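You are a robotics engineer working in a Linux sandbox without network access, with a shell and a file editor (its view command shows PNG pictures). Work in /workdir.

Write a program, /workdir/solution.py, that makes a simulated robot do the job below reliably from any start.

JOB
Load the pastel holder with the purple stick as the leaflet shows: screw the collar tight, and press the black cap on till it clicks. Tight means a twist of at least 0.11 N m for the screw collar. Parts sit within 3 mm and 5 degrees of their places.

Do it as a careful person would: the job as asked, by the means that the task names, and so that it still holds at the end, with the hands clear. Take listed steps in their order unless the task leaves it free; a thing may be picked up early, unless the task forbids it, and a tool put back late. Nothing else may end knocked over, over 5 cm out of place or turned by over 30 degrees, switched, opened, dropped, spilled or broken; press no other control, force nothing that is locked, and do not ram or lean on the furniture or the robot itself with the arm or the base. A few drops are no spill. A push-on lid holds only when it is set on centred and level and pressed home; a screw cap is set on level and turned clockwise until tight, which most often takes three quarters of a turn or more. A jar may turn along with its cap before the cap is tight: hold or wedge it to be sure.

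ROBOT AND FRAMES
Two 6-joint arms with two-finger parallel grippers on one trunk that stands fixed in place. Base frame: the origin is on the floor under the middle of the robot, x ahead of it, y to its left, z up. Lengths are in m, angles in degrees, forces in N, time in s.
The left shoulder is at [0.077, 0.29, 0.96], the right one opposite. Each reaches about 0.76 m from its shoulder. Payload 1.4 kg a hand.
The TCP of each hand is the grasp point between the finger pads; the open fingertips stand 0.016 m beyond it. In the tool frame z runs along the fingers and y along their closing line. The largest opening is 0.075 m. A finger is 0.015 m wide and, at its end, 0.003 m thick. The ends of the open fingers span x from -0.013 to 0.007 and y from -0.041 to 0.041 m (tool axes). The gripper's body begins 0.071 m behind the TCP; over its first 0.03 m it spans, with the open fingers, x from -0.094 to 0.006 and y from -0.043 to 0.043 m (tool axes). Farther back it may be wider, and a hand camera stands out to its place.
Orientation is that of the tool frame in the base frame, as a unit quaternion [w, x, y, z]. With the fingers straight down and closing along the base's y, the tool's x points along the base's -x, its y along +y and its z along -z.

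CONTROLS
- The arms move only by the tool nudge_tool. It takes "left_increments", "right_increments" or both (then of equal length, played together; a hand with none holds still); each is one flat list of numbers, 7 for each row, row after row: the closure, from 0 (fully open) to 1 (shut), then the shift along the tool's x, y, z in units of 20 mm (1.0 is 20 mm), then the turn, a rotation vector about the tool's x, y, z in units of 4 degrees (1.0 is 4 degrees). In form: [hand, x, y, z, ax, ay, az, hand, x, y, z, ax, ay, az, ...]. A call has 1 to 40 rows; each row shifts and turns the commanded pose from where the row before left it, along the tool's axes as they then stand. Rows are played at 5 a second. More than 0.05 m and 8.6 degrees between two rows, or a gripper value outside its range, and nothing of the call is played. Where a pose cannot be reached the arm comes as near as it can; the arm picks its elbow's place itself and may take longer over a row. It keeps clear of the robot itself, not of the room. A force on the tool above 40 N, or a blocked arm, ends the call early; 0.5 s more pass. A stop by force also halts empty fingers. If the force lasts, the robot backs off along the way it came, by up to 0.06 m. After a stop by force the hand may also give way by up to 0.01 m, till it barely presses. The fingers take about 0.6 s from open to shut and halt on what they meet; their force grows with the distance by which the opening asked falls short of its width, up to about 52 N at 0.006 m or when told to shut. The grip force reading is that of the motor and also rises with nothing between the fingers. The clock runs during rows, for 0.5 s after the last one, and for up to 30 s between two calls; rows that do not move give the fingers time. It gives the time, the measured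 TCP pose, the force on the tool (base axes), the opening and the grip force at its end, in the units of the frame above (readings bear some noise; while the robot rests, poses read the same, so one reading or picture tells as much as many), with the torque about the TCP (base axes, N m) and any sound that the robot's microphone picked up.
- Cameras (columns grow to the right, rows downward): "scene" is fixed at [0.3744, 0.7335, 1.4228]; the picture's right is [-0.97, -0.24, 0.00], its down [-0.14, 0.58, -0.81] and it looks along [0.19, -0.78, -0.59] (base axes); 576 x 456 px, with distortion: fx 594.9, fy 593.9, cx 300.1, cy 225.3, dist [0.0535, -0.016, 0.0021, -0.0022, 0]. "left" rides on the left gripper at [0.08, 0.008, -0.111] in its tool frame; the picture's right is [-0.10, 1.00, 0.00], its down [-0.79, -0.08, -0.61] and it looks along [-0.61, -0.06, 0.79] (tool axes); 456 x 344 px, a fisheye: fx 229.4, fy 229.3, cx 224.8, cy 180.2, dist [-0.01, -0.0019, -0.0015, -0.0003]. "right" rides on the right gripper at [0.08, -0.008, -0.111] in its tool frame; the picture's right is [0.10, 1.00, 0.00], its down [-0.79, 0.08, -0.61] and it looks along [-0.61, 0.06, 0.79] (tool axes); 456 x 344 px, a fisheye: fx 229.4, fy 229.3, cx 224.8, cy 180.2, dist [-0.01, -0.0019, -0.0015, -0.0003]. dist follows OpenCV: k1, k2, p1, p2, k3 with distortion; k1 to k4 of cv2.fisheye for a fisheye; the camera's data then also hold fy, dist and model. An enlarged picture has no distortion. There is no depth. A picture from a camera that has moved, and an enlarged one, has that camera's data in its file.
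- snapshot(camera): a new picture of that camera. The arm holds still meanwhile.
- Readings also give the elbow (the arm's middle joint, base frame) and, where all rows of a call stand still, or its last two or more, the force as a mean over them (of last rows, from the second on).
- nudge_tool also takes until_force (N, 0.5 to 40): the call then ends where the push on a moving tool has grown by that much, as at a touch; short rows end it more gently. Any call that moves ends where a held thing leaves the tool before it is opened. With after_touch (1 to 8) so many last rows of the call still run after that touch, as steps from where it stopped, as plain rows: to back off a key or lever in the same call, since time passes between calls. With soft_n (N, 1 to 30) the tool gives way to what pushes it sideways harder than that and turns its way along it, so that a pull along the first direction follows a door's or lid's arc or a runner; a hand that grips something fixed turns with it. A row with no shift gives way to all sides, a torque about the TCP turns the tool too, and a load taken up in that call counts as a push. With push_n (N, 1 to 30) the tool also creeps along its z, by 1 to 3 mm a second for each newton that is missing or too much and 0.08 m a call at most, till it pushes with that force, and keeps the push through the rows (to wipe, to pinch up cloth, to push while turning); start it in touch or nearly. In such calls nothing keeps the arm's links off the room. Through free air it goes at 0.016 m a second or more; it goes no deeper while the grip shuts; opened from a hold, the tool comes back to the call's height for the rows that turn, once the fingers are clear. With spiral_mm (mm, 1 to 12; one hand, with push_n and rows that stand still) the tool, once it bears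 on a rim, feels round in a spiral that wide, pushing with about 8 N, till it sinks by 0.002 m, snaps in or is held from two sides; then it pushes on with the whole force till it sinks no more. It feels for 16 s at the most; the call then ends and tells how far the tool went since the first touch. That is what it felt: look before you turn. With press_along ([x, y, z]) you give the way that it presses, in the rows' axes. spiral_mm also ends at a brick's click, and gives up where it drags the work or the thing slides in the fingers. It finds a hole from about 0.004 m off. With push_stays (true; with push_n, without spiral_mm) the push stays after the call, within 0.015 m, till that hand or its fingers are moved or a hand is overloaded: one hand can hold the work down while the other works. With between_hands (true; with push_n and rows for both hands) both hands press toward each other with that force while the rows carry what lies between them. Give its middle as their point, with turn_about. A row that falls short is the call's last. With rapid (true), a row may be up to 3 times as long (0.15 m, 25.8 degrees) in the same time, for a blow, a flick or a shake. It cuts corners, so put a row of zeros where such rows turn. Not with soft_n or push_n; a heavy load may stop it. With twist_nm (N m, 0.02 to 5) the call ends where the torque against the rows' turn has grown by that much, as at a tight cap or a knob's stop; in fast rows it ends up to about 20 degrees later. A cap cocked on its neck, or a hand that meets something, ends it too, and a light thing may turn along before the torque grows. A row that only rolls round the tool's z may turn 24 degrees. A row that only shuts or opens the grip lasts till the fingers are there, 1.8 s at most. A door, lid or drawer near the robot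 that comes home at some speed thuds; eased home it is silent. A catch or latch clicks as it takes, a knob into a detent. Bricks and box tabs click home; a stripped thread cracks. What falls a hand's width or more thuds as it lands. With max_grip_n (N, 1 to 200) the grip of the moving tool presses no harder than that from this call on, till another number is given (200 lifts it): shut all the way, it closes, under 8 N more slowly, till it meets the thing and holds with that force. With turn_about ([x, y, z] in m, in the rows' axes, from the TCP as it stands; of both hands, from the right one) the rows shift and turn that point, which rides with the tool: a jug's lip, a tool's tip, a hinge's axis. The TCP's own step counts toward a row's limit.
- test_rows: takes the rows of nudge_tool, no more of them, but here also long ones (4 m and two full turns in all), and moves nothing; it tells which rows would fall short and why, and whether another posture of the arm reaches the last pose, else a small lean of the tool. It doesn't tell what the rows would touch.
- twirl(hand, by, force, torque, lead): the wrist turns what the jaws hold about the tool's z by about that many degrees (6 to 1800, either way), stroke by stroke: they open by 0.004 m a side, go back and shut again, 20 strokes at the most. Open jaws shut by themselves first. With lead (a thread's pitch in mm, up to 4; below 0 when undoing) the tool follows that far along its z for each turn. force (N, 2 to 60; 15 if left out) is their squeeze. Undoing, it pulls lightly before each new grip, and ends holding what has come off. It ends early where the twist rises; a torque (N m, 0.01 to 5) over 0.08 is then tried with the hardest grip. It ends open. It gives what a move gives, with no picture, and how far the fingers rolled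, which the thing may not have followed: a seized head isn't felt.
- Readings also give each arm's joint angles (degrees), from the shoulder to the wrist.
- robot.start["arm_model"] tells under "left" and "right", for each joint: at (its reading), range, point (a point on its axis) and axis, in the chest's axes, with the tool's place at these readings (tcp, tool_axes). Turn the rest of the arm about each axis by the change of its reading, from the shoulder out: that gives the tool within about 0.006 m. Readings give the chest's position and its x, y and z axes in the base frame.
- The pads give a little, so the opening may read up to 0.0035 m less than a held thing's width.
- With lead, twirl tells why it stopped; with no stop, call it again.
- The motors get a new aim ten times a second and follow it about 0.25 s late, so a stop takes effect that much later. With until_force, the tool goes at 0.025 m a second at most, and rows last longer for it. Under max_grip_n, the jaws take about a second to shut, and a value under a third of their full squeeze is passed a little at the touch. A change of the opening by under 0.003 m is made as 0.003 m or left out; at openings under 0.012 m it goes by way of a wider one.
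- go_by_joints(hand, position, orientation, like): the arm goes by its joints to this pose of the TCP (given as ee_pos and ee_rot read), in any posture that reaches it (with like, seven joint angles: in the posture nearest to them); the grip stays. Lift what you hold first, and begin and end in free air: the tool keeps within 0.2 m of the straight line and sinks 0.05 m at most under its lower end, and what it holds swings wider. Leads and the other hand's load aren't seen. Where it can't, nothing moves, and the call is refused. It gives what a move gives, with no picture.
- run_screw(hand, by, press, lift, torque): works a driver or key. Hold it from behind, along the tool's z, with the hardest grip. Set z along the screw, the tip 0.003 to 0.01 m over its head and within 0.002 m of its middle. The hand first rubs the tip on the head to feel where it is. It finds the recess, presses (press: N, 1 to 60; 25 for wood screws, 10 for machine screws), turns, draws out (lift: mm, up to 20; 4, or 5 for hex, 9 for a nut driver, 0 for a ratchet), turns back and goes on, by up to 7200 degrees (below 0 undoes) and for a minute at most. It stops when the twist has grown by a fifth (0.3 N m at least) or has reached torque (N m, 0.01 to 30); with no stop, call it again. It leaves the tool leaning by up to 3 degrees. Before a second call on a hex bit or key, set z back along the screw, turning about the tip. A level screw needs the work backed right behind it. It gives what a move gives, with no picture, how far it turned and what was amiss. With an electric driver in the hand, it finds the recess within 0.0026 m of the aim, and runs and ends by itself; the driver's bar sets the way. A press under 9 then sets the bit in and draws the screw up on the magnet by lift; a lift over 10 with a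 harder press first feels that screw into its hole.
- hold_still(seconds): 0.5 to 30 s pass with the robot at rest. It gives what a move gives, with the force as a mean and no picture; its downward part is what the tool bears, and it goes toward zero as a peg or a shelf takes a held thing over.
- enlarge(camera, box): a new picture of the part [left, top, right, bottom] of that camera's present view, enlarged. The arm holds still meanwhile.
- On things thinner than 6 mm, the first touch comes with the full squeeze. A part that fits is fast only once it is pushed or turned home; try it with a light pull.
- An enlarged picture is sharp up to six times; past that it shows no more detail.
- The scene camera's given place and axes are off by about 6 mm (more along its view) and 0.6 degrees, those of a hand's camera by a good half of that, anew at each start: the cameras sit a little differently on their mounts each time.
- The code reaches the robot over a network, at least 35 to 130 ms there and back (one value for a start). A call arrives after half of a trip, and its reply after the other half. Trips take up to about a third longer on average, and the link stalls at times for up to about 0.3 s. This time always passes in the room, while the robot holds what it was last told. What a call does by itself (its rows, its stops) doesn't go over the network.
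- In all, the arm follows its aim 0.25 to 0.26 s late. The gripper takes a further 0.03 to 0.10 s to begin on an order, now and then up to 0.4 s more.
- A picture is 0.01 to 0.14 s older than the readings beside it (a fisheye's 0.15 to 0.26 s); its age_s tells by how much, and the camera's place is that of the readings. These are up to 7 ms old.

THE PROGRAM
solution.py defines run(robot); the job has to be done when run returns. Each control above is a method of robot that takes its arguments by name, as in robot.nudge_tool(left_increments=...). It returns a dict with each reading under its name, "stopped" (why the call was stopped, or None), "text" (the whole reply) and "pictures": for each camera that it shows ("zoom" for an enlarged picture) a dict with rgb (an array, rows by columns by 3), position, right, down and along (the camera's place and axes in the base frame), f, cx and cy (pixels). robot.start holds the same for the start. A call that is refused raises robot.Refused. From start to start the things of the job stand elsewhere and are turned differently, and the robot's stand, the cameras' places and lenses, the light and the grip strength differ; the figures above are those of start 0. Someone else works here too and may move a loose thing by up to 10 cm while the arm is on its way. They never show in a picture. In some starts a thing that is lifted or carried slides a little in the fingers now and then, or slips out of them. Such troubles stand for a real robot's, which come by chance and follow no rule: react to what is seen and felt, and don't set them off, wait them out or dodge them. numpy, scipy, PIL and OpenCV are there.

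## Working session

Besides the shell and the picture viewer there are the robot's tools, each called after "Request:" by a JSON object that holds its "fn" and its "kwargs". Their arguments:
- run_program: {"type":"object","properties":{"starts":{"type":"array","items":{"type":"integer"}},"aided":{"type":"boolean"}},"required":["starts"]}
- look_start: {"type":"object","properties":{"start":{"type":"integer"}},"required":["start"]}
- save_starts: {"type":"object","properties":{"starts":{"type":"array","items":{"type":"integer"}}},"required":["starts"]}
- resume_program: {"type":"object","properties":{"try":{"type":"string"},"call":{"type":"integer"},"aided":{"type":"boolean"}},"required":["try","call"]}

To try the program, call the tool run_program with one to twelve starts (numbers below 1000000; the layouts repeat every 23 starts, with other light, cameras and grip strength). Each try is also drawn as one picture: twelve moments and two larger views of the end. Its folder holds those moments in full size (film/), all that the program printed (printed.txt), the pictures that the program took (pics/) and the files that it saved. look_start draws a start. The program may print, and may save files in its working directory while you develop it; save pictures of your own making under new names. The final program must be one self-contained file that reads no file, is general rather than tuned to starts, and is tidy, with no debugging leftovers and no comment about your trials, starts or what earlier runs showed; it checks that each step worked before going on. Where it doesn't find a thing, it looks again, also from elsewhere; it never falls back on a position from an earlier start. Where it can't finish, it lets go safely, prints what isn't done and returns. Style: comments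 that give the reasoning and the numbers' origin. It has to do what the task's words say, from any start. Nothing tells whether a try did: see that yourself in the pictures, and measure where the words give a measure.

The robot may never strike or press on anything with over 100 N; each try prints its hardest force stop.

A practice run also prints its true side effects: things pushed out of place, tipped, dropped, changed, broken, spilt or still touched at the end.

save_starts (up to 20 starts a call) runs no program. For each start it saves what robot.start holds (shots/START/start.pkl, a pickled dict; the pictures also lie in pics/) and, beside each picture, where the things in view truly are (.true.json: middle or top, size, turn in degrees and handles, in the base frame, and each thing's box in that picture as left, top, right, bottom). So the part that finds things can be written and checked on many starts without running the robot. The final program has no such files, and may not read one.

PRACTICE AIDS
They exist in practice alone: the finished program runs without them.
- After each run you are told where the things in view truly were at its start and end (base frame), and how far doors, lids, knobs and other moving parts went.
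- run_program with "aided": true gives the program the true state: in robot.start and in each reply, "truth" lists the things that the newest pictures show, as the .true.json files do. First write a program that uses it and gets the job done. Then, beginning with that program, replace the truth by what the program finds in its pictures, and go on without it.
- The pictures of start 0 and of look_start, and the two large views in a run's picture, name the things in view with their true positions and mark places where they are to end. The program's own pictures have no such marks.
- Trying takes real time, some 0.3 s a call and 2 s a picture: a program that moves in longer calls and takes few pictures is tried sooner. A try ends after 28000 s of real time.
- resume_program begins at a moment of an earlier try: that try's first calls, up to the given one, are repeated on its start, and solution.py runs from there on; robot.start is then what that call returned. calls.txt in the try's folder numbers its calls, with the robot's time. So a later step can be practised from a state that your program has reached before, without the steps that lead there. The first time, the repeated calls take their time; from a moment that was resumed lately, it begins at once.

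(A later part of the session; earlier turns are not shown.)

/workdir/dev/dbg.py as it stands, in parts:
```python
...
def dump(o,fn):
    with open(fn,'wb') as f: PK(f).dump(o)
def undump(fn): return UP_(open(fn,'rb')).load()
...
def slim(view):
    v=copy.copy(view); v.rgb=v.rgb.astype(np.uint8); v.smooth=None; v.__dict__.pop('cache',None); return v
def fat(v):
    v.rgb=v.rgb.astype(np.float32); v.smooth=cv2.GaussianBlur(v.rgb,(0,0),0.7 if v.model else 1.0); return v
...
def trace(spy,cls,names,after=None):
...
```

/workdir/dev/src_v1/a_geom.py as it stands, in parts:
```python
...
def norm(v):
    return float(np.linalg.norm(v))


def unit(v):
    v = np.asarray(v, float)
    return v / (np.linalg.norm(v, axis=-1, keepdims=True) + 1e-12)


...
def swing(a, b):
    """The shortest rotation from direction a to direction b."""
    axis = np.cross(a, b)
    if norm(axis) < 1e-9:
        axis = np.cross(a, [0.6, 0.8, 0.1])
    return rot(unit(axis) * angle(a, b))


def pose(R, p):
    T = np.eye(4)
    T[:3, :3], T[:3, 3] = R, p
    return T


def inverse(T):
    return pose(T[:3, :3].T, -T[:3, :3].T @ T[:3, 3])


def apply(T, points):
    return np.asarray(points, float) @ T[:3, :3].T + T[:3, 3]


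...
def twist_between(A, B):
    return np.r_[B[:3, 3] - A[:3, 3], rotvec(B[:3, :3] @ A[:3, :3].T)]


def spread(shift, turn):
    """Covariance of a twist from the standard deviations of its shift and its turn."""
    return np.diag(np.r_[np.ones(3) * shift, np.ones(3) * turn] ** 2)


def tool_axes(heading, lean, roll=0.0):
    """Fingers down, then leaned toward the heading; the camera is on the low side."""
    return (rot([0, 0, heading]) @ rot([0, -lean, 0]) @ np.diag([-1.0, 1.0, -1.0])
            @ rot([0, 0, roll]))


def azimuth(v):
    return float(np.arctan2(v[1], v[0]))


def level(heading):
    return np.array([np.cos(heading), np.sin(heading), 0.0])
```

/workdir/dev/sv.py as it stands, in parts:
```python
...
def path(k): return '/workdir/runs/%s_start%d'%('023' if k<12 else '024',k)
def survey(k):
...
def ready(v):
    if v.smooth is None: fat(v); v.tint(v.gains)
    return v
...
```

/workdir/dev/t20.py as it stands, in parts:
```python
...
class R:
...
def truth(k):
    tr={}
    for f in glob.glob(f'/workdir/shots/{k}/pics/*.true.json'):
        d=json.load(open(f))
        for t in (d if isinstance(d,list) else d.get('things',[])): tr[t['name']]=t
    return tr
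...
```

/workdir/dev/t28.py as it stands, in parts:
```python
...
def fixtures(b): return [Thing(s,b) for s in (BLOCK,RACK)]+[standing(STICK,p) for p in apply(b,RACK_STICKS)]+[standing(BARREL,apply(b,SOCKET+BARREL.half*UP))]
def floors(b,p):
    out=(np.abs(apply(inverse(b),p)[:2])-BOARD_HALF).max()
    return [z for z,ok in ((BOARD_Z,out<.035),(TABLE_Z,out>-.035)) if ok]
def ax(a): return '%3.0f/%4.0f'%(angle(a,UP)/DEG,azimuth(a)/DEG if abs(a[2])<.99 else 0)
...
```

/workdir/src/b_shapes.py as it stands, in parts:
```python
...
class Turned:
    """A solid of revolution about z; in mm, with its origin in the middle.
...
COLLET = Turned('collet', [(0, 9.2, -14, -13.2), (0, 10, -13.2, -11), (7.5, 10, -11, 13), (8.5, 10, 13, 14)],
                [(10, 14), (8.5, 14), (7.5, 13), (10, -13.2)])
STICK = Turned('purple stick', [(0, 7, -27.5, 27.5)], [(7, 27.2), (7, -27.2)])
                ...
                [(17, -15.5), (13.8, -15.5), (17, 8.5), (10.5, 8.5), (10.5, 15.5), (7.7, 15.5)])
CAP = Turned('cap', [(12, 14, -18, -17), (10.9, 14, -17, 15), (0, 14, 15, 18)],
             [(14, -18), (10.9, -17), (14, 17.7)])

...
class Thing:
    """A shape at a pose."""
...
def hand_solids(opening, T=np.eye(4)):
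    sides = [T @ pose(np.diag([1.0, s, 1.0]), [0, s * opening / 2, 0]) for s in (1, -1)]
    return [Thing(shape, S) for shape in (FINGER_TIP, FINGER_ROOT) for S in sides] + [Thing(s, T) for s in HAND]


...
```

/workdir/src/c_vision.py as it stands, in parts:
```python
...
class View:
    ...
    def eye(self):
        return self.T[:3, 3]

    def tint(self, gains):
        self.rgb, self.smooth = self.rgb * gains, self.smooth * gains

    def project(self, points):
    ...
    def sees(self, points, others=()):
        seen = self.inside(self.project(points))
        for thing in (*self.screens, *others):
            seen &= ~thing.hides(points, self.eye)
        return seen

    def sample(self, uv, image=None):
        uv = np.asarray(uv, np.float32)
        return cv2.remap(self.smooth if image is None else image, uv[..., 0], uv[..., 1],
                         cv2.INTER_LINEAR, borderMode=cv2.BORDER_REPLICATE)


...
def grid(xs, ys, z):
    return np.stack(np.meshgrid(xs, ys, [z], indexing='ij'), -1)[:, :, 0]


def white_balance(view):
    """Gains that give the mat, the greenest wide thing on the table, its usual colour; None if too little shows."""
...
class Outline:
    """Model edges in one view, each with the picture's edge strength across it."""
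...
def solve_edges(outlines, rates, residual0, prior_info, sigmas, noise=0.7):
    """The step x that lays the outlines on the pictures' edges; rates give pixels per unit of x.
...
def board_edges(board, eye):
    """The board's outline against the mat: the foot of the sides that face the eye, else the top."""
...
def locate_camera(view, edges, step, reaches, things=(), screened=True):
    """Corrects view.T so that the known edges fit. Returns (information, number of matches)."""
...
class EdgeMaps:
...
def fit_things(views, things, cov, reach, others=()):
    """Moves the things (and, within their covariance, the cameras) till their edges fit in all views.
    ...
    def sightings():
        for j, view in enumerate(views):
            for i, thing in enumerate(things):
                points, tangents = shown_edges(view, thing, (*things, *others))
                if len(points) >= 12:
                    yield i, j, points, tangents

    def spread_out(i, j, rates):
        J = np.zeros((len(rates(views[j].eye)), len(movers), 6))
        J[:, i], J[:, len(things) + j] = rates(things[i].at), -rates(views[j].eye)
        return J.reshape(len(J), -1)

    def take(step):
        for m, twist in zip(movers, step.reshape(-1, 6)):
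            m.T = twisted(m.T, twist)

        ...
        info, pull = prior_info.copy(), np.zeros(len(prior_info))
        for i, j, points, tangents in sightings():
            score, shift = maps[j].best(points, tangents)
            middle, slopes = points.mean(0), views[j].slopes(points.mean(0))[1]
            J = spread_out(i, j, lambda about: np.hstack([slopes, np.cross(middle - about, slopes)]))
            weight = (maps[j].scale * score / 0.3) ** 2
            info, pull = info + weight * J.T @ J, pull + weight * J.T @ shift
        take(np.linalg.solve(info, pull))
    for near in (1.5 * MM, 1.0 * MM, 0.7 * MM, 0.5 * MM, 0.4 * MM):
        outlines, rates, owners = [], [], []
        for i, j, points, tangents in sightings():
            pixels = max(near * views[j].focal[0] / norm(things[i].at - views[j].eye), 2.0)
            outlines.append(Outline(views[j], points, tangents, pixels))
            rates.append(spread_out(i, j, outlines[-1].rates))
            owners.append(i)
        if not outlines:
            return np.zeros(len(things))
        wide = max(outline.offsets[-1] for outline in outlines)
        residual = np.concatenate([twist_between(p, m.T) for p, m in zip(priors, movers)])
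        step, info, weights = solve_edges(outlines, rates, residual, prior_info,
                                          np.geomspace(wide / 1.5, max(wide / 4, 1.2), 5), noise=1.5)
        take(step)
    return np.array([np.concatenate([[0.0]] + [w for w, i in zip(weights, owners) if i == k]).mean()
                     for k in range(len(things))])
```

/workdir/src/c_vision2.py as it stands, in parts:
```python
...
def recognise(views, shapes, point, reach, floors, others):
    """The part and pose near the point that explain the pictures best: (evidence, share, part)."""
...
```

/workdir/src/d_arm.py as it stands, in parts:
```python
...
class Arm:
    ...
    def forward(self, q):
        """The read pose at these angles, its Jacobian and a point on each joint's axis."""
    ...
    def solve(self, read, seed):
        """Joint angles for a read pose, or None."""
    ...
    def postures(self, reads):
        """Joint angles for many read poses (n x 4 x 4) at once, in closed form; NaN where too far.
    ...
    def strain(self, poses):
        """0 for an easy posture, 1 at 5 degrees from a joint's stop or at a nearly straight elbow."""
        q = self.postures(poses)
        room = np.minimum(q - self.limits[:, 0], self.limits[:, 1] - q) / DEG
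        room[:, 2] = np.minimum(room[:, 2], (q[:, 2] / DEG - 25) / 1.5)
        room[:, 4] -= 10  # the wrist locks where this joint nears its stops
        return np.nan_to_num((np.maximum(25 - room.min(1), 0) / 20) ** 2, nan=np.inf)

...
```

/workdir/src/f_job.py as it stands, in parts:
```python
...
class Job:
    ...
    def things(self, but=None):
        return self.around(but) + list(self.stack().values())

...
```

```bash
cd /workdir; python - <<'E'
import re
p='src/b_shapes.py'; s=open(p).read()
s=s.replace("""CAP = Turned('cap', [(12, 14, -18, -17), (10.9, 14, -17, 15), (0, 14, 15, 18)],
             [(14, -18), (10.9, -17), (14, 17.7)])""","""CAP = Turned('cap', [(12, 13.9, -18, -17), (10.8, 13.9, -17, 15), (0, 13.9, 15, 16.7), (0, 12.6, 16.7, 18)],
             [(13.9, -18), (10.8, -17), (13.9, 16.7), (12.6, 18)])""")
s=s.replace("[(10, 14), (8.5, 14), (7.5, 13), (10, -13.2)])","[(10, 14), (8.5, 14), (7.5, 13), (10, -13.2), (9.2, -14)])")
open(p,'w').write(s)
p='src/c_vision.py'; s=open(p).read()
old=s[s.index("    for near in (1.5 * MM, 1.0 * MM"):s.index("    return np.array([np.concatenate([[0.0]]")]
new='''    for near in (1.5 * MM, 1.0 * MM, 0.7 * MM, 0.5 * MM, 0.4 * MM):
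        seen = list(sightings())
        if not seen:
            return np.zeros(len(things))
        outlines, rates, owners = [], [], [i for i, *_ in seen]
        for k, (i, j, points, tangents) in enumerate(seen):
            pixels = max(near * views[j].focal[0] / norm(things[i].at - views[j].eye), 2.0)
            outlines.append(Outline(views[j], points, tangents, pixels))
            # Blur and light change a thing's apparent size by about 1 %, which must not be taken for depth.
            swell = 0.01 * (outlines[-1].pull * (points - things[i].at)).sum(1)
            rates.append(np.hstack([spread_out(i, j, outlines[-1].rates), np.outer(swell, np.eye(len(seen))[k])]))
        wide = max(outline.offsets[-1] for outline in outlines)
        residual = np.concatenate([*(twist_between(p, m.T) for p, m in zip(priors, movers)), np.zeros(len(seen))])
        step, _, weights = solve_edges(outlines, rates, residual, block_diag(prior_info, np.eye(len(seen))),
                                       np.geomspace(wide / 1.5, max(wide / 4, 1.2), 5), noise=1.5)
        take(step[:len(prior_info)])
'''
s=s.replace(old,new); open(p,'w').write(s)
E
cd dev; (python t28.py 0 1 2 3 4 5 6 7 8 9 10 11 > /tmp/a.txt &  python t28.py 12 13 14 15 16 17 18 19 20 21 22 > /tmp/b.txt; wait); cat /tmp/a.txt /tmp/b.txt | grep -v "collar t 0"
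```

```text
 0 collet t 0 | 2  e 114/  86 sh66 d 1.6   1/   0 | 2  e 130/ 106 sh71 d 3.2   1/   0 | 2  e 124/  90 sh69 d 1.7   1/   0 3.1s
 0 collar t16 | 2  e 194/  73 sh75 d 1.7  16/ -92 | 1  e  35/  -5 sh50 d 8.8  18/ -89 | 2  e 184/ -15 sh73 d 2.2  15/ -92 4.7s
 0 cap    t90 | 2  e 207/ 151 sh89 d 2.9  90/ -94 | 2  e 158/  62 sh83 d 1.7  90/ -94 | 2  e 224/ 173 sh93 d 3.3  90/ -94 4.0s
 1 collet t 0 | 2  e 113/  79 sh67 d 2.8   0/   0 | 2  e 152/ 102 sh79 d 2.7   0/   0 | 2  e 125/  87 sh71 d 2.8   1/   0 3.2s
 1 cap    t90 | 2  e  99/  73 sh64 d 2.5  91/ 166 | 2  e 155/ 121 sh76 d 2.3  91/ 166 | 2  e 106/  73 sh67 d 3.4  91/ 166 4.5s
 2 collet t 0 | 2  e 128/ 114 sh71 d 2.6   0/   0 | 1  e  88/  73 sh84 d 3.2   1/   0 | 2  e 152/ 131 sh78 d 2.9   0/   0 4.0s
 2 cap    t90 | 2  e 170/ 101 sh79 d 2.7  90/  48 | 1  e  82/  54 sh78 d 5.1  90/  48 1.6s
 3 collet t 0 | 1  e  62/  47 sh71 d 7.6   1/   0 | 2  e 153/ 112 sh78 d 3.5   1/   0 | 1  e  74/  53 sh76 d 3.7   1/   0 1.8s
 3 cap    t90 | 2  e 183/ 116 sh88 d 0.9  90/ -99 | 2  e 161/ 112 sh78 d 1.0  90/ -98 | 2  e 180/ 135 sh86 d 1.7  90/ -98 3.2s
 4 collet t 0 | 2  e  75/  72 sh60 d 1.3   0/   0 | 2  e 125/ 113 sh70 d 3.2   1/   0 | 2  e  85/  80 sh63 d 1.1   1/   0 3.0s
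 4 collar t90 | 2  e  71/  49 sh58 d 1.9  88/  -1 | 2  e  43/   4 sh48 d 2.4  91/  -0 | 2  e  57/  34 sh53 d 1.9  91/  -1 3.6s
 4 cap    t90 | 2  e 110/  65 sh64 d 1.7  90/   2 | 1  e  53/  53 sh65 d 8.4  91/-178 | 1  e  84/  56 sh82 d 2.5  90/   3 2.2s
 5 collet t 0 | 2  e 118/  86 sh69 d 3.1   0/   0 | 1  e  77/  45 sh80 d 5.1   1/   0 | 1  e  68/  49 sh73 d 9.6   1/   0 2.7s
 5 cap    t90 | 2  e 145/  86 sh73 d 1.8  90/  35 | 2  e 158/ 128 sh76 d 2.4  89/  35 | 2  e 177/  79 sh83 d 1.2  90/  35 2.5s
 6 collet t 0 | 2  e  91/  68 sh61 d 1.8   0/   0 | 1  e  58/  50 sh69 d 8.5   2/   0 | 1  e  73/  62 sh76 d 8.9   1/   0 2.5s
 6 cap    t90 | 2  e 115/  78 sh69 d 2.0  90/-162 | 2  e 133/ 107 sh72 d 2.3  91/-162 | 2  e 143/ 110 sh77 d 2.6  90/-162 3.7s
 7 collet t 0 | 2  e 104/  83 sh64 d 1.5   0/   0 | 2  e 163/ 123 sh81 d 3.4   1/   0 | 2  e 133/ 100 sh72 d 2.4   1/   0 3.3s
 7 cap    t90 | 2  e 117/ 100 sh66 d 2.5  90/ -94 | 1  e  62/  44 sh69 d 2.4  90/ -94 | 1  e  87/  35 sh80 d 2.6  90/ -94 3.1s
 8 collet t90 | 1  e  57/  56 sh64 d 3.3  90/   0 | 1X e  52/  48 sh57 d18.9  94/-180 1.8s
 8 cap    t90 | 2  e 127/  73 sh73 d 2.0  89/ -30 | 2  e 174/ 125 sh79 d 2.5  90/ -30 | 2  e 163/ 116 sh83 d 2.4  90/ -30 2.6s
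 9 collet t90 | 2  e 116/ 101 sh77 d 3.1  89/ -90 | 2  e 138/ 112 sh86 d 2.4  89/ -89 | 2  e 111/  96 sh74 d 3.7  89/ -89 4.9s
 9 cap    t90 | 2  e 132/ 101 sh86 d 1.9  89/ -45 | 2  e 211/ 167 sh88 d 2.4  90/ -45 | 2  e 154/ 114 sh86 d 2.1  90/ -45 3.9s
10 collet t 0 | 2  e  99/  82 sh69 d 3.2   0/   0 | 2  e 157/ 111 sh80 d 3.7   0/   0 | 2  e 119/  95 sh77 d 3.7   1/   0 5.1s
10 cap    t90 | 2  e  81/  48 sh55 d 4.2  91/ 169 | 2  e  86/  48 sh57 d 4.2  91/ 169 | 2  e 100/  72 sh60 d 3.9  91/ 169 3.2s
11 collet t 0 | 2  e 133/  95 sh73 d 3.0   0/   0 | 2  e 145/  97 sh77 d 2.8   0/   0 | 2  e 136/ 100 sh74 d 3.0   0/   0 3.1s
11 cap    t90 | 2  e 138/  84 sh71 d 1.8  90/ 124 | 1  e  70/  66 sh71 d 3.4  90/ 123 | 1  e  84/  64 sh77 d 4.5  91/ 124 2.2s
12 collet t 0 | 2  e 100/  84 sh73 d 1.1   1/   0 | 2  e 154/ 118 sh78 d 3.5   0/   0 | 2  e  99/  78 sh74 d 0.5   0/   0 3.5s
12 cap    t90 | 2  e 157/ 104 sh76 d 1.4  90/-134 | 2  e 159/ 117 sh78 d 1.9  90/-134 | 2  e 169/ 109 sh79 d 1.9  90/-134 3.2s
13 collet t 0 | 2  e 140/ 108 sh75 d 2.6   0/   0 | 2  e 147/  93 sh77 d 3.7   0/   0 | 2  e 131/  95 sh72 d 3.5   1/   0 3.1s
13 cap    t90 | 2  e 117/  81 sh65 d 4.6  91/ 152 | 1  e  77/  49 sh73 d 3.6  91/ 152 | 2  e 122/  73 sh67 d 5.6  91/ 152 3.7s
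14 collet t 0 | 1  e  72/  51 sh77 d 4.0   0/   0 | 2  e 146/ 105 sh76 d 2.9   1/   0 | 1  e  75/  54 sh77 d 3.6   1/   0 1.5s
14 cap    t90 | 2  e  97/  59 sh62 d 1.0  90/ 106 | 2  e 122/  75 sh71 d 2.0  90/ 106 | 2  e 108/  63 sh68 d 1.5  90/ 106 3.2s
15 collet t 0 | 2  e  75/  70 sh59 d 4.6   1/   0 | 1  e  72/  62 sh76 d 6.0   1/   0 | 2  e 107/  90 sh70 d 4.3   1/   0 2.1s
15 cap    t90 | 2  e 154/ 110 sh74 d 4.2  90/ -48 | 1  e  94/  65 sh85 d 6.0  90/ -48 | 2  e 163/ 117 sh80 d 4.4  90/ 132 3.5s
16 collet t 0 | 1  e  45/  30 sh71 d10.7 101/  85 | 2  e 177/ 135 sh84 d 3.3   0/   0 | 1  e  60/  59 sh80 d 7.6 180/   0 2.5s
16 collar t18 | 2  e 208/  97 sh78 d 0.4  18/ -92 | 1  e 114/  29 sh83 d 1.0  18/ -91 | 2  e 209/  99 sh79 d 1.6  17/ -93 4.3s
16 cap    t90 | 2  e  52/  51 sh77 d 2.7  89/-171 | 2  e  63/  23 sh95 d 7.9  88/   8 | 2  e  35/  34 sh65 d 2.2  90/-170 3.1s
17 collet t 0 | 2  e  85/  71 sh70 d 3.8   1/   0 | 1  e  69/  60 sh74 d 7.6   1/   0 | 2  e  80/  78 sh67 d 1.0   1/   0 2.8s
17 collar t26 | 2  e 192/  34 sh75 d 1.3  25/ -90 | 1  e  97/  33 sh76 d 1.7  24/ -90 | 2  e 137/  33 sh64 d 3.3  25/ -90 4.0s
17 cap    t90 | 2  e 159/  98 sh78 d 1.7  90/-170 | 2  e 128/  69 sh71 d 1.4  90/-170 | 2  e 170/ 124 sh81 d 0.8  90/-170 3.0s
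18 collet t 0 | 2  e 126/  88 sh71 d 2.6   0/   0 | 2  e  19/  -3 sh40 d 3.7  16/ -45 | 2  e 135/ 100 sh73 d 3.8   1/   0 4.4s
18 cap    t90 | 2  e 106/  66 sh63 d 1.1  90/ 102 | 2  e 129/ 102 sh68 d 0.5  89/ 102 | 2  e 110/  70 sh64 d 0.9  89/ 102 2.9s
19 collet t 0 | 2  e  57/  34 sh59 d 2.5   0/   0 | 2  e 116/  80 sh68 d 3.0   1/   0 | 2  e  85/  62 sh71 d 1.9   1/   0 2.4s
19 cap    t103 | 2  e 166/  79 sh81 d 3.2 102/ -66 | 2  e 214/ 156 sh89 d 1.1 103/ -66 | 2  e 152/  71 sh79 d 3.8 103/ -66 3.8s
20 collet t 0 | 2  e 112/  86 sh67 d 1.0   1/   0 | 2  e   5/  -4 sh36 d20.6   1/   0 | 2  e   1/ -39 sh35 d 3.6  92/ -57 3.0s
20 collar t25 | 1  e  74/  35 sh66 d 1.8  24/ -92 | 2  e   0/ -22 sh35 d17.7  26/ -83 | 1  e  11/  -1 sh39 d 1.8  25/ -90 2.7s
20 cap    t90 | 2  e 163/ 108 sh77 d 2.7  90/ -54 | 2  e   2/  -4 sh35 d19.2  91/ -53 | 2  e 158/  95 sh76 d 4.7  90/ -53 2.5s
21 collet t 0 | 1  e  69/  45 sh75 d 5.2   1/   0 | 2  e 152/ 113 sh78 d 3.0   1/   0 | 1  e  84/  65 sh82 d 4.0   1/   0 1.5s
21 cap    t90 | 2  e 131/  66 sh69 d 2.0  91/  80 | 1  e  68/  39 sh72 d 0.9  89/  80 | 1  e  26/   4 sh48 d 4.3  86/  80 2.9s
22 collet t 0 | 1  e  48/  37 sh63 d 6.6   1/   0 | 2  e 142/ 113 sh75 d 3.8   1/   0 | 1  e  71/  54 sh74 d 5.9   2/   0 2.3s
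22 cap    t90 | 2  e  79/  42 sh56 d 2.1  90/ 156 | 2  e  95/  71 sh59 d 3.9  91/ 156 | 2  e  89/  57 sh59 d 4.1  90/ 157 3.0s
```

```bash
cd /workdir/dev; cat > t34.py <<'E'
from t28 import *
out=[]
for k in map(int,sys.argv[2:]):
    b,w,z,at,tr=survey(k); th=fixtures(b)
    for shape in (COLLET,COLLAR,CAP):
        V=[copy.copy(ready(z[c,shape])) for c in ('l1','r0','r1','r2') if (c,shape) in z and (k,c)!=(20,'r1')]
        for v in V: v.cov=spread(1*MM,.15*DEG)
        part=recognise(V,[shape],at[shape],.012,floors(b,at[shape]),th)[0][2]
        fit_things(V,[part],spread(3*MM,3*DEG),0.004)
        out.append((k,shape,part,[slim(v) for v in V]))
dump(out,sys.argv[1])
E
(python t34.py /tmp/fa.pkl 0 1 2 3 4 5 6 7 8 9 10 11 & python t34.py /tmp/fb.pkl 12 13 14 15 16 17 18 19 20 21 22; wait)
cat > t35.py <<'E'
from t28 import *
D=undump('/tmp/fa.pkl')+undump('/tmp/fb.pkl'); tiles=[]
dump({(k,s.name):p for k,s,p,V in D},'/workdir/dev/poses.pkl')
for k,shape,part,V in D:
    if shape is COLLAR or (shape is COLLET and k not in (4,8,9,15,17)): continue
    s='%2d %s %s'%(k,shape.name,ax(part.axis))
    for v in V:
        fat(v); side=np.sign((v.eye-part.at)@part.axis); f=abs(unit(v.eye-part.end(side))@part.axis)*np.sign(side*(v.eye-part.end(side))@part.axis)
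        if f<.2: continue
        G=grid(np.linspace(-1,1,21),np.linspace(-1,1,21),0).reshape(-1,3); G=G[np.linalg.norm(G,axis=1)<=1]*.6*shape.radius+side*shape.half*UP
        P=apply(part.T,G); P=P[v.sees(P)]
        if len(P)<100: continue
        c=v.sample(v.project(P)[None])[0].mean(1)
        B=apply(part.T,np.array([shape.radius*level(a)+h*UP for a in np.radians(range(0,360,10)) for h in np.linspace(-.7,.7,8)*shape.half])); B=B[v.sees(B,[part])]
        body=v.sample(v.project(B)[None])[0].mean(1)
        s+=' | %s f%.1f %3.0f-%3.0f b%3.0f'%('OPEN' if (side>0)==(shape is COLLET) else 'shut',f,*np.quantile(c,[.1,.9]),np.median(body))
    print(s)
E
python t35.py
```

```text
 0 cap  90/ -94 | OPEN f0.8   1-  4 b 98 | OPEN f0.4   3-  7 b 74
 1 cap  91/ 166 | shut f0.4  35- 36 b 30 | shut f0.6  20- 22 b 45 | shut f0.5  24- 26 b 51 | shut f0.6  23- 24 b 38
 2 cap  90/  48 | OPEN f0.2   9- 48 b 50
 3 cap  90/ -98 | OPEN f0.7   2-  6 b 62
 4 collet   1/   0 | OPEN f0.6  47- 67 b 97 | OPEN f0.8  42-120 b154 | OPEN f0.7  37-140 b162 | OPEN f0.6  43-126 b142
 4 cap  90/   2 | OPEN f0.3   5- 35 b 60
 5 cap  89/  35 | OPEN f0.4   8- 19 b 57 | OPEN f0.4  10- 17 b 54 | OPEN f0.4   6- 12 b 51
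 6 cap  90/-162 | shut f0.3  60- 63 b 61 | shut f0.3  60- 63 b 60 | shut f0.4  59- 62 b 44
 7 cap  90/ -94 | OPEN f0.8   1-  4 b 85 | shut f0.3  57- 60 b 57
 8 collet  90/   0
 8 cap  90/ -30 | OPEN f0.6   1-  3 b 44 | OPEN f0.4   1-  6 b 58 | OPEN f0.2   3- 19 b 66 | OPEN f0.6   1-  3 b 65
 9 collet  89/ -89 | shut f0.9  85-116 b187 | shut f0.4  81-100 b169 | shut f0.3  83- 96 b166 | shut f0.6  70- 90 b147
 9 cap  90/ -45 | OPEN f0.9   1- 36 b 62 | OPEN f0.6   1-  9 b 73 | OPEN f0.5   1- 10 b 70 | OPEN f0.8   0-  2 b 69
10 cap  91/ 169 | shut f0.6  38- 40 b 41 | shut f0.7  35- 36 b 60 | shut f0.7  35- 36 b 60 | shut f0.9  37- 38 b 71
11 cap  90/ 124 | shut f0.7  24- 28 b 63
12 cap  90/-134 | OPEN f0.3   5- 23 b 43 | shut f0.4  34- 38 b 48 | shut f0.6  27- 32 b 42 | shut f0.5  28- 32 b 42
13 cap  91/ 152 | shut f0.6  22- 24 b 39 | shut f0.7  22- 24 b 54 | shut f0.7  19- 21 b 45
14 cap  90/ 106 | shut f0.7  27- 31 b 66
15 collet   1/   0 | OPEN f0.5  72-111 b148 | OPEN f0.7  67-202 b231 | OPEN f0.5  75-201 b200
15 cap  90/ -48 | OPEN f0.7   2-  6 b 58 | OPEN f0.4   4-  7 b 96 | OPEN f0.6   2-  8 b100
16 cap  90/  10
17 collet   1/   0 | OPEN f0.7  58-123 b174 | OPEN f0.5  63-132 b160
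17 cap  90/-170 | shut f0.3  56- 59 b 59 | shut f0.3  62- 65 b 62 | shut f0.4  54- 58 b 55
18 cap  90/ 102 | shut f0.7  16- 19 b 55 | OPEN f0.3  10- 17 b 38
19 cap 103/ -66 | OPEN f1.0   4- 21 b139 | OPEN f0.7   1- 20 b 75 | OPEN f0.6   2- 25 b 71 | OPEN f0.9   1- 10 b 88
20 cap  90/ -53 | OPEN f0.8   1-  2 b 65 | OPEN f0.2   3- 20 b 57
21 cap  91/  80 | shut f0.8  13- 17 b 63 | OPEN f0.2  21- 65 b 53
22 cap  91/ 156 | shut f0.8  34- 36 b 56 | shut f0.7  39- 41 b 68 | shut f0.6  39- 42 b 66 | shut f0.8  37- 39 b 71
```

```bash
cd /workdir/dev; cat > t36.py <<'E'
from t28 import *
D=undump('/tmp/fa.pkl')+undump('/tmp/fb.pkl'); tiles=[]
def slits(view,part):
    eye=apply(inverse(part.T),view.eye); turns=azimuth(eye)+np.radians(np.arange(-66,67,3))
    valleys=[]
    for side in (1,-1):
        P=apply(part.T,[[part.shape.radius*level(a)+side*h*MM*UP for h in np.arange(5,12)] for a in turns])
        light=np.log(view.sample(view.project(P)).mean(-1)+15); seen=view.sees(P.reshape(-1,3)).reshape(light.shape).all(1)
        v=np.median(np.minimum(light[:-8],light[8:])-light[4:-4],1); valleys.append(np.where(seen[:-8]&seen[8:],v,np.nan))
    d=np.nan_to_num(np.maximum(valleys[0],0)-np.maximum(valleys[1],0))
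    return d.max(),-d.min()
for k,shape,part,V in D:
    if shape is not COLLET: continue
    s='%2d %s %s'%(k,shape.name,ax(part.axis))
    for v in V:
        fat(v); s+=' | f%.1f d%.2f %.2f %.2f'%(abs(unit(v.eye-part.at)@part.axis),norm(v.eye-part.at),*slits(v,part))
    print(s)
E
python t36.py
```

```text
 0 collet   1/   0 | f0.7 d0.30 0.78 0.01 | f0.6 d0.29 0.56 0.00 | f0.6 d0.25 0.14 0.09 | f0.6 d0.17 0.26 0.00
 1 collet   0/   0 | f0.5 d0.38 0.53 0.01 | f0.8 d0.29 0.85 0.02 | f0.9 d0.21 0.64 0.00 | f0.8 d0.19 0.70 0.01
 2 collet   0/   0 | f0.4 d0.47 0.43 0.02 | f0.8 d0.32 0.51 0.02 | f0.6 d0.25 0.73 0.02
 3 collet   1/   0 | f0.8 d0.32 0.66 0.03 | f0.8 d0.25 0.68 -0.00 | f0.7 d0.21 0.55 0.01
 4 collet   1/   0 | f0.6 d0.30 0.03 0.01 | f0.8 d0.32 0.47 0.00 | f0.7 d0.27 0.60 0.01 | f0.7 d0.21 0.52 0.02
 5 collet   0/   0 | f0.5 d0.37 0.50 0.03 | f0.9 d0.27 0.43 0.01 | f1.0 d0.20 0.39 -0.00
 6 collet   0/   0 | f0.5 d0.30 0.67 0.01 | f0.9 d0.28 0.56 0.02 | f0.8 d0.24 0.73 -0.00
 7 collet   1/   0 | f0.6 d0.32 0.42 0.01 | f0.8 d0.31 0.76 0.01 | f0.8 d0.25 0.74 0.01 | f0.7 d0.20 0.66 0.00
 8 collet  90/   0 | f0.0 d0.37 0.00 0.36
 9 collet  89/ -89 | f0.9 d0.48 0.21 -0.00 | f0.4 d0.34 0.53 -0.00 | f0.3 d0.25 0.28 -0.00 | f0.6 d0.25 0.75 -0.00
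10 collet   0/   0 | f0.4 d0.44 0.43 0.01 | f0.8 d0.32 0.45 0.01 | f0.9 d0.23 0.58 0.01 | f0.6 d0.24 0.66 0.02
11 collet   0/   0 | f0.5 d0.37 0.59 0.04 | f0.9 d0.29 0.64 0.03 | f0.9 d0.22 0.59 0.03 | f0.8 d0.19 0.71 0.02
12 collet   0/   0 | f0.5 d0.37 0.00 -0.00 | f0.6 d0.38 0.65 0.03 | f0.6 d0.32 0.84 0.02 | f0.5 d0.29 0.84 0.01
13 collet   0/   0 | f0.5 d0.38 0.59 0.02 | f0.8 d0.29 0.77 0.02 | f0.9 d0.23 0.73 0.01 | f0.7 d0.20 0.68 0.01
14 collet   1/   0 | f0.8 d0.31 0.70 0.01 | f0.8 d0.25 0.71 0.02 | f0.7 d0.21 0.82 0.05
15 collet   1/   0 | f0.5 d0.39 0.53 0.02 | f0.7 d0.36 0.56 0.01 | f0.5 d0.27 0.72 0.01
16 collet   0/   0 | f0.7 d0.38 0.00 -0.00 | f0.7 d0.29 0.75 0.01 | f0.5 d0.29 0.74 0.02
17 collet   1/   0 | f0.5 d0.39 0.00 0.01 | f0.7 d0.36 0.56 0.02 | f0.5 d0.29 0.64 0.03
18 collet   0/   0 | f0.5 d0.39 0.69 0.03 | f0.9 d0.28 0.80 0.01 | f1.0 d0.21 0.86 -0.00 | f0.8 d0.19 0.89 0.01
19 collet   1/   0 | f0.5 d0.38 0.03 0.01 | f0.8 d0.32 0.71 0.01 | f0.8 d0.25 0.72 -0.00 | f0.6 d0.23 0.79 0.01
20 collet   0/   0 | f0.7 d0.28 0.68 0.02 | f0.8 d0.29 0.63 0.03 | f0.7 d0.18 0.48 -0.00
21 collet   1/   0 | f0.8 d0.32 0.57 0.03 | f0.8 d0.25 0.71 0.04 | f0.6 d0.22 0.75 0.02
22 collet   1/   0 | f0.8 d0.31 0.48 -0.00 | f0.7 d0.26 0.53 -0.00 | f0.7 d0.21 0.54 0.02
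```

```bash
cd /workdir/dev; cat > t37.py <<'E'
from sv import *
from t28 import fixtures
for k in range(23):
    board,out=undump(path(k)+'/survey.pkl'); th=fixtures(board); s='%2d'%k
    for t,sh,v,_ in out:
        if sh=='raw':
            fat(v); v.tint(white_balance(v)); T=v.T.copy()
            doubt = np.sqrt(np.trace(v.cov[3:, 3:]) + np.trace(v.cov[:3, :3]) / 0.3 ** 2) * v.focal[0]
            info,n=locate_camera(v,lambda eye: board_edges(board,eye),wood_step,np.geomspace(np.clip(2*doubt,4,40),3,4),th)
            P=board_edges(board,v.eye)[0]; seen=v.sees(P,th); d=twist_between(T,v.T)
            v2=copy.copy(v); v2.T=T; px=np.linalg.norm(v.project(P[seen])-v2.project(P[seen]),axis=1).max()
            s+=' |%s %3d/%3d %2.0f/%2.0f m%2.0f'%(t,n,seen.sum(),px,2*doubt,d@np.linalg.solve(v.cov,d))
    print(s)
E
python t37.py; grep -h mount ../runs/02[34]*/log.txt | tr '\n' ' '
```

```text
 0 |l0 134/150 12/72 m 2 |l1  91/126  3/ 8 m 6 |l2  74/ 79  5/ 6 m10 |r0 118/138 26/75 m 4 |r1 108/121  8/11 m15 |r2  57/ 71  7/ 8 m 7 |s 142/154  1/72 m 2
 1 |l0 121/138 14/65 m 1 |l1  99/125  7/ 9 m 5 |l2  92/104  2/ 6 m 2 |r0 119/139 10/70 m 4 |r1 120/125  4/ 9 m 4 |r2  70/ 72  6/ 8 m 4 |s 161/164  2/68 m 3
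 2 |l0 154/160 18/70 m 5 |l1 121/126  6/ 9 m12 |l2  89/100  1/ 5 m 2 |r0 119/130 22/67 m 4 |r1 116/124  7/ 9 m 7 |r2  64/ 74  2/10 m 0 |s 105/122  3/67 m 2
 3 |l0 115/140 15/68 m 3 |l1 110/126  4/ 9 m 2 |l2  89/108  3/ 5 m 4 |r0 144/151 17/70 m 2 |r1 112/126 12/ 9 m29 |r2  66/ 73 10/ 9 m 6 |s  96/105  5/75 m 3
 4 |l0 126/138  8/67 m 3 |l1 118/126  6/12 m19 |l2  91/100  3/ 8 m10 |r0 142/153 19/70 m 3 |r1 113/126  4/ 8 m 9 |r2  65/ 71  4/ 8 m 6 |s  84/ 86  7/72 m 5
 5 |l0 135/139 14/68 m 2 |l1 121/129  4/ 8 m 6 |l2 114/122  1/ 5 m 7 |r0 121/125  6/69 m 2 |r1 114/120  2/ 9 m 5 |r2  65/ 72  6/ 8 m 5 |s 102/120  4/75 m 1
 6 |l0 150/152 11/75 m 3 |l1 116/122  5/10 m 7 |l2 115/120  1/ 5 m 2 |r0 146/148 21/70 m 1 |r1 124/127  3/ 7 m 3 |r2  71/ 73  6/11 m 1 |s 120/120  4/75 m 3
 7 |l0 126/129  7/73 m 1 |l1 113/120  5/11 m 2 |l2  84/ 94  1/ 5 m 1 |r0 137/143 12/69 m 2 |r1 117/121  3/ 7 m 6 |r2  69/ 71  7/11 m 3 |s 162/163  1/56 m 0
 8 |l0 149/156 21/72 m 6 |l1 112/122  4/ 7 m 5 |l2  79/ 90  3/ 6 m 3 |r0 137/144  7/72 m 1 |r1 111/122  3/ 7 m 5 |r2  68/ 71  4/10 m 2 |s 104/129  2/70 m 0
 9 |l0 110/126 22/67 m 2 |l1 115/125  2/10 m 2 |l2 104/112  2/ 6 m 4 |r0 142/150 29/72 m 3 |r1 113/125  5/ 8 m15 |r2  62/ 70  5/ 9 m 5 |s  99/127  5/69 m 3
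10 |l0 122/127  6/67 m 1 |l1 113/123  4/ 9 m 4 |l2  89/103  5/ 6 m 5 |r0 139/146  5/71 m 1 |r1 110/122  5/ 8 m 9 |r2  64/ 72  7/ 9 m 6 |s 100/106  4/75 m 2
11 |l0 141/152  7/71 m 1 |l1 115/124  5/ 8 m13 |l2  84/ 97  5/ 5 m11 |r0 123/125  6/65 m 1 |r1 107/122  3/ 9 m 6 |r2  67/ 76  7/ 9 m 4 |s 157/164  1/75 m 1
12 |l0 107/123 17/67 m 2 |l1 112/124  4/10 m 5 |l2  87/ 96  2/ 5 m 3 |r0 143/152 22/71 m 3 |r1 111/124  5/ 8 m13 |r2  67/ 71  5/ 8 m 7 |s 107/112  3/75 m 3
13 |l0 115/122 16/67 m 3 |l1 117/124  5/ 9 m 2 |l2  87/105  3/ 6 m 4 |r0 115/125 14/72 m 0 |r1 109/122  7/ 9 m15 |r2  63/ 71  9/ 8 m 5 |s 161/162  5/69 m 3
14 |l0 124/138 17/66 m 3 |l1 113/125  1/ 8 m 1 |l2  92/104  1/ 5 m 1 |r0 121/128 12/68 m 1 |r1 116/121 14/69 m 1 |r2  68/ 73 23/73 m 1 |s 133/144  4/71 m 2
15 |l0 137/156 10/69 m 2 |l1 114/126  3/ 9 m 2 |l2 107/117  1/ 5 m 0 |r0  95/133 23/68 m 3 |r1 113/124 10/21 m 7 |r2  62/ 71  5/ 9 m 4 |s 101/108  2/75 m 2
16 |l0 117/132 14/65 m 2 |l1 113/124  1/ 9 m 2 |l2  90/105  3/ 6 m 4 |r0 138/150 19/72 m 2 |r1 113/125  7/ 8 m25 |r2  59/ 72 10/ 8 m10 |s 121/123  6/75 m12
17 |l0 140/149 14/70 m 2 |l1 110/122  2/ 8 m 2 |l2  92/103  2/ 5 m 4 |r0 110/120 25/69 m 4 |r1 117/121  2/ 9 m 5 |r2  66/ 73  4/ 9 m 2 |s  45/ 87  3/70 m 0
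18 |l0 145/154 17/73 m 7 |l1 122/126  3/ 7 m 5 |l2  72/ 75  2/ 6 m 1 |r0 144/148 13/70 m 1 |r1 119/122  3/ 7 m 6 |r2  72/ 73  3/10 m 0 |s  80/ 82  4/75 m 3
19 |l0 140/151 12/71 m 0 |l1  91/126  2/ 8 m 4 |l2  78/107  2/ 5 m 2 |r0 100/117  6/68 m 1 |r1 109/125  5/ 9 m 9 |r2  31/ 77  3/ 9 m 2 |s  91/ 97  2/75 m 1
20 |l0 140/153 22/71 m 4 |l1 112/127  2/ 7 m 4 |l2 111/122  3/ 5 m 7 |r0 141/149 31/72 m 9 |r1  98/126  6/ 9 m16 |r2  63/ 72  9/ 9 m 8 |s 113/123  2/75 m 1
21 |l0 140/151 14/72 m 1 |l1 115/120  3/ 7 m 5 |l2  77/ 85  3/ 5 m 2 |r0 137/146 15/72 m 3 |r1 110/122  7/ 7 m15 |r2  65/ 71  5/10 m 5 |s  94/121  3/72 m 0
22 |l0 124/127 15/68 m 1 |l1 115/120  5/ 9 m 2 |l2  82/ 93  2/ 5 m 1 |r0 145/149 21/71 m 4 |r1 117/125  6/ 8 m14 |r2  65/ 72  3/ 8 m 4 |s  14/ 21  4/74 m 1
mount 92 mount 83 mount 88 mount 83 mount 90 mount 83 mount 89 mount 91 mount 89 mount 84 mount 92 mount 79 mount 88 mount 82 mount 92 mount 79 mount 92 mount 90 mount 89 mount 85 mount 84 mount 88 mount 91 mount 88 mount 85 mount 77 mount 89 mount 83 mount 87 mount 85 mount 90 mount 85 mount 88 mount 87 mount 91 mount 84 mount 87 mount 91 mount 88 mount 92 mount 88 mount 50 mount 83 mount 87 mount 86 mount 89 
```

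```bash
cd /workdir/dev; cat > t38.py <<'E'
from t20 import *
J=[]
for k in range(23):
    j=Job(R(k)); tr=truth(k); c=tr['loading board']['centre']; j.rig.board=pose(np.eye(3),[c[0],c[1],BOARD_Z]); J.append(j)
print([tuple(j.rig.lenses['scene'].eye.round(2)) for j in J[:23:2]]); a=J[0].arms['left']; print(a.base,np.degrees(a.limits).T)
for off,hd,lean in [((.28,.03,.04),-.2,20),((.22,0,.04),0,10),((.20,0,.06),0,0),((.18,0,.08),0,0),((.2,-.08,.06),-.4,0),((.2,.08,.06),.4,0),((.16,0,.10),0,0),((.16,0,.06),0,-10),((.17,-.06,.10),-.3,10)]:
    res=[]
    for j in J:
        v=j.rig.lenses['scene']; v.screens=[]
        for arm in j.arms.values():
            T=pose(tool_axes(hd*arm.side,lean*DEG),arm.base+np.array(off)*[1,arm.side,1]); q=arm.postures(T[None])[0]
            if np.isnan(q).any(): continue
            p=arm.forward(q)[2]; v.screens+=hand_solids(OPEN,T)+[Thing(FOREARM,pose(swing(UP,p[3]-p[2]),p[2]))]
        P=board_edges(j.rig.board,v.eye)[0]; res.append(v.sees(P).sum())
    print(off,hd,lean,'strain %.2f'%arm.strain(T[None])[0],np.degrees(q),sorted(res)[:8],np.median(res))
E
python t38.py
```

```text
[(np.float64(0.37), np.float64(0.73), np.float64(1.42)), (np.float64(0.42), np.float64(-0.73), np.float64(1.43)), (np.float64(0.32), np.float64(0.59), np.float64(1.46)), (np.float64(0.14), np.float64(-1.05), np.float64(1.55)), (np.float64(0.34), np.float64(-0.63), np.float64(1.43)), (np.float64(0.24), np.float64(0.49), np.float64(1.54)), (np.float64(-0.05), np.float64(0.9), np.float64(1.57)), (np.float64(-0.05), np.float64(0.64), np.float64(1.26)), (np.float64(0.38), np.float64(1.08), np.float64(1.58)), (np.float64(0.28), np.float64(0.51), np.float64(1.43)), (np.float64(0.31), np.float64(-0.6), np.float64(1.65)), (np.float64(0.21), np.float64(0.55), np.float64(1.35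))]
[0.1 0.3 0.9] [[-148.  -88.    2.  -88.    2. -118.]
 [ 173.  118.  175.   88.  178.  118.]]
(0.28, 0.03, 0.04) -0.2 20 strain 0.00 [ -7.1  -6.2 115.   52.2  83.7 -17.5] [np.int64(22), np.int64(83), np.int64(92), np.int64(97), np.int64(98), np.int64(99), np.int64(107), np.int64(111)] 122.0
(0.22, 0, 0.04) 0 10 strain 0.00 [ -0.  -10.9 118.3  62.7  90.    0. ] [np.int64(52), np.int64(82), np.int64(105), np.int64(105), np.int64(107), np.int64(107), np.int64(110), np.int64(111)] 140.0
(0.2, 0, 0.06) 0 0 strain 0.39 [ -0.   -6.1 110.6  75.5  90.    0. ] [np.int64(50), np.int64(83), np.int64(85), np.int64(96), np.int64(100), np.int64(102), np.int64(103), np.int64(107)] 147.0
(0.18, 0, 0.08) 0 0 strain 0.79 [ -0.  -10.3 109.6  80.7  90.    0. ] [np.int64(63), np.int64(85), np.int64(86), np.int64(100), np.int64(100), np.int64(104), np.int64(111), np.int64(111)] 155.0
(0.2, -0.08, 0.06) -0.4 0 strain 0.38 [ 22.   -2.8 107.5  75.3  90.   -0.9] [np.int64(83), np.int64(98), np.int64(99), np.int64(99), np.int64(116), np.int64(121), np.int64(124), np.int64(125)] 142.0
(0.2, 0.08, 0.06) 0.4 0 strain 0.38 [-22.   -2.8 107.5  75.3  90.    0.9] [np.int64(17), np.int64(70), np.int64(80), np.int64(85), np.int64(105), np.int64(107), np.int64(119), np.int64(125)] 148.0
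(0.16, 0, 0.1) 0 0 strain 1.34 [ -0.  -14.1 108.   86.2  90.    0. ] [np.int64(76), np.int64(87), np.int64(100), np.int64(109), np.int64(109), np.int64(115), np.int64(119), np.int64(142)] 162.0
(0.16, 0, 0.06) 0 -10 strain 0.99 [ -0.   -5.8 112.9  82.9  90.    0. ] [np.int64(53), np.int64(79), np.int64(85), np.int64(97), np.int64(103), np.int64(105), np.int64(108), np.int64(120)] 154.0
(0.17, -0.06, 0.1) -0.3 10 strain 0.60 [ 19.3 -18.7 110.2  78.5  90.4   2.1] [np.int64(97), np.int64(102), np.int64(134), np.int64(136), np.int64(137), np.int64(142), np.int64(142), np.int64(146)] 158.0
```

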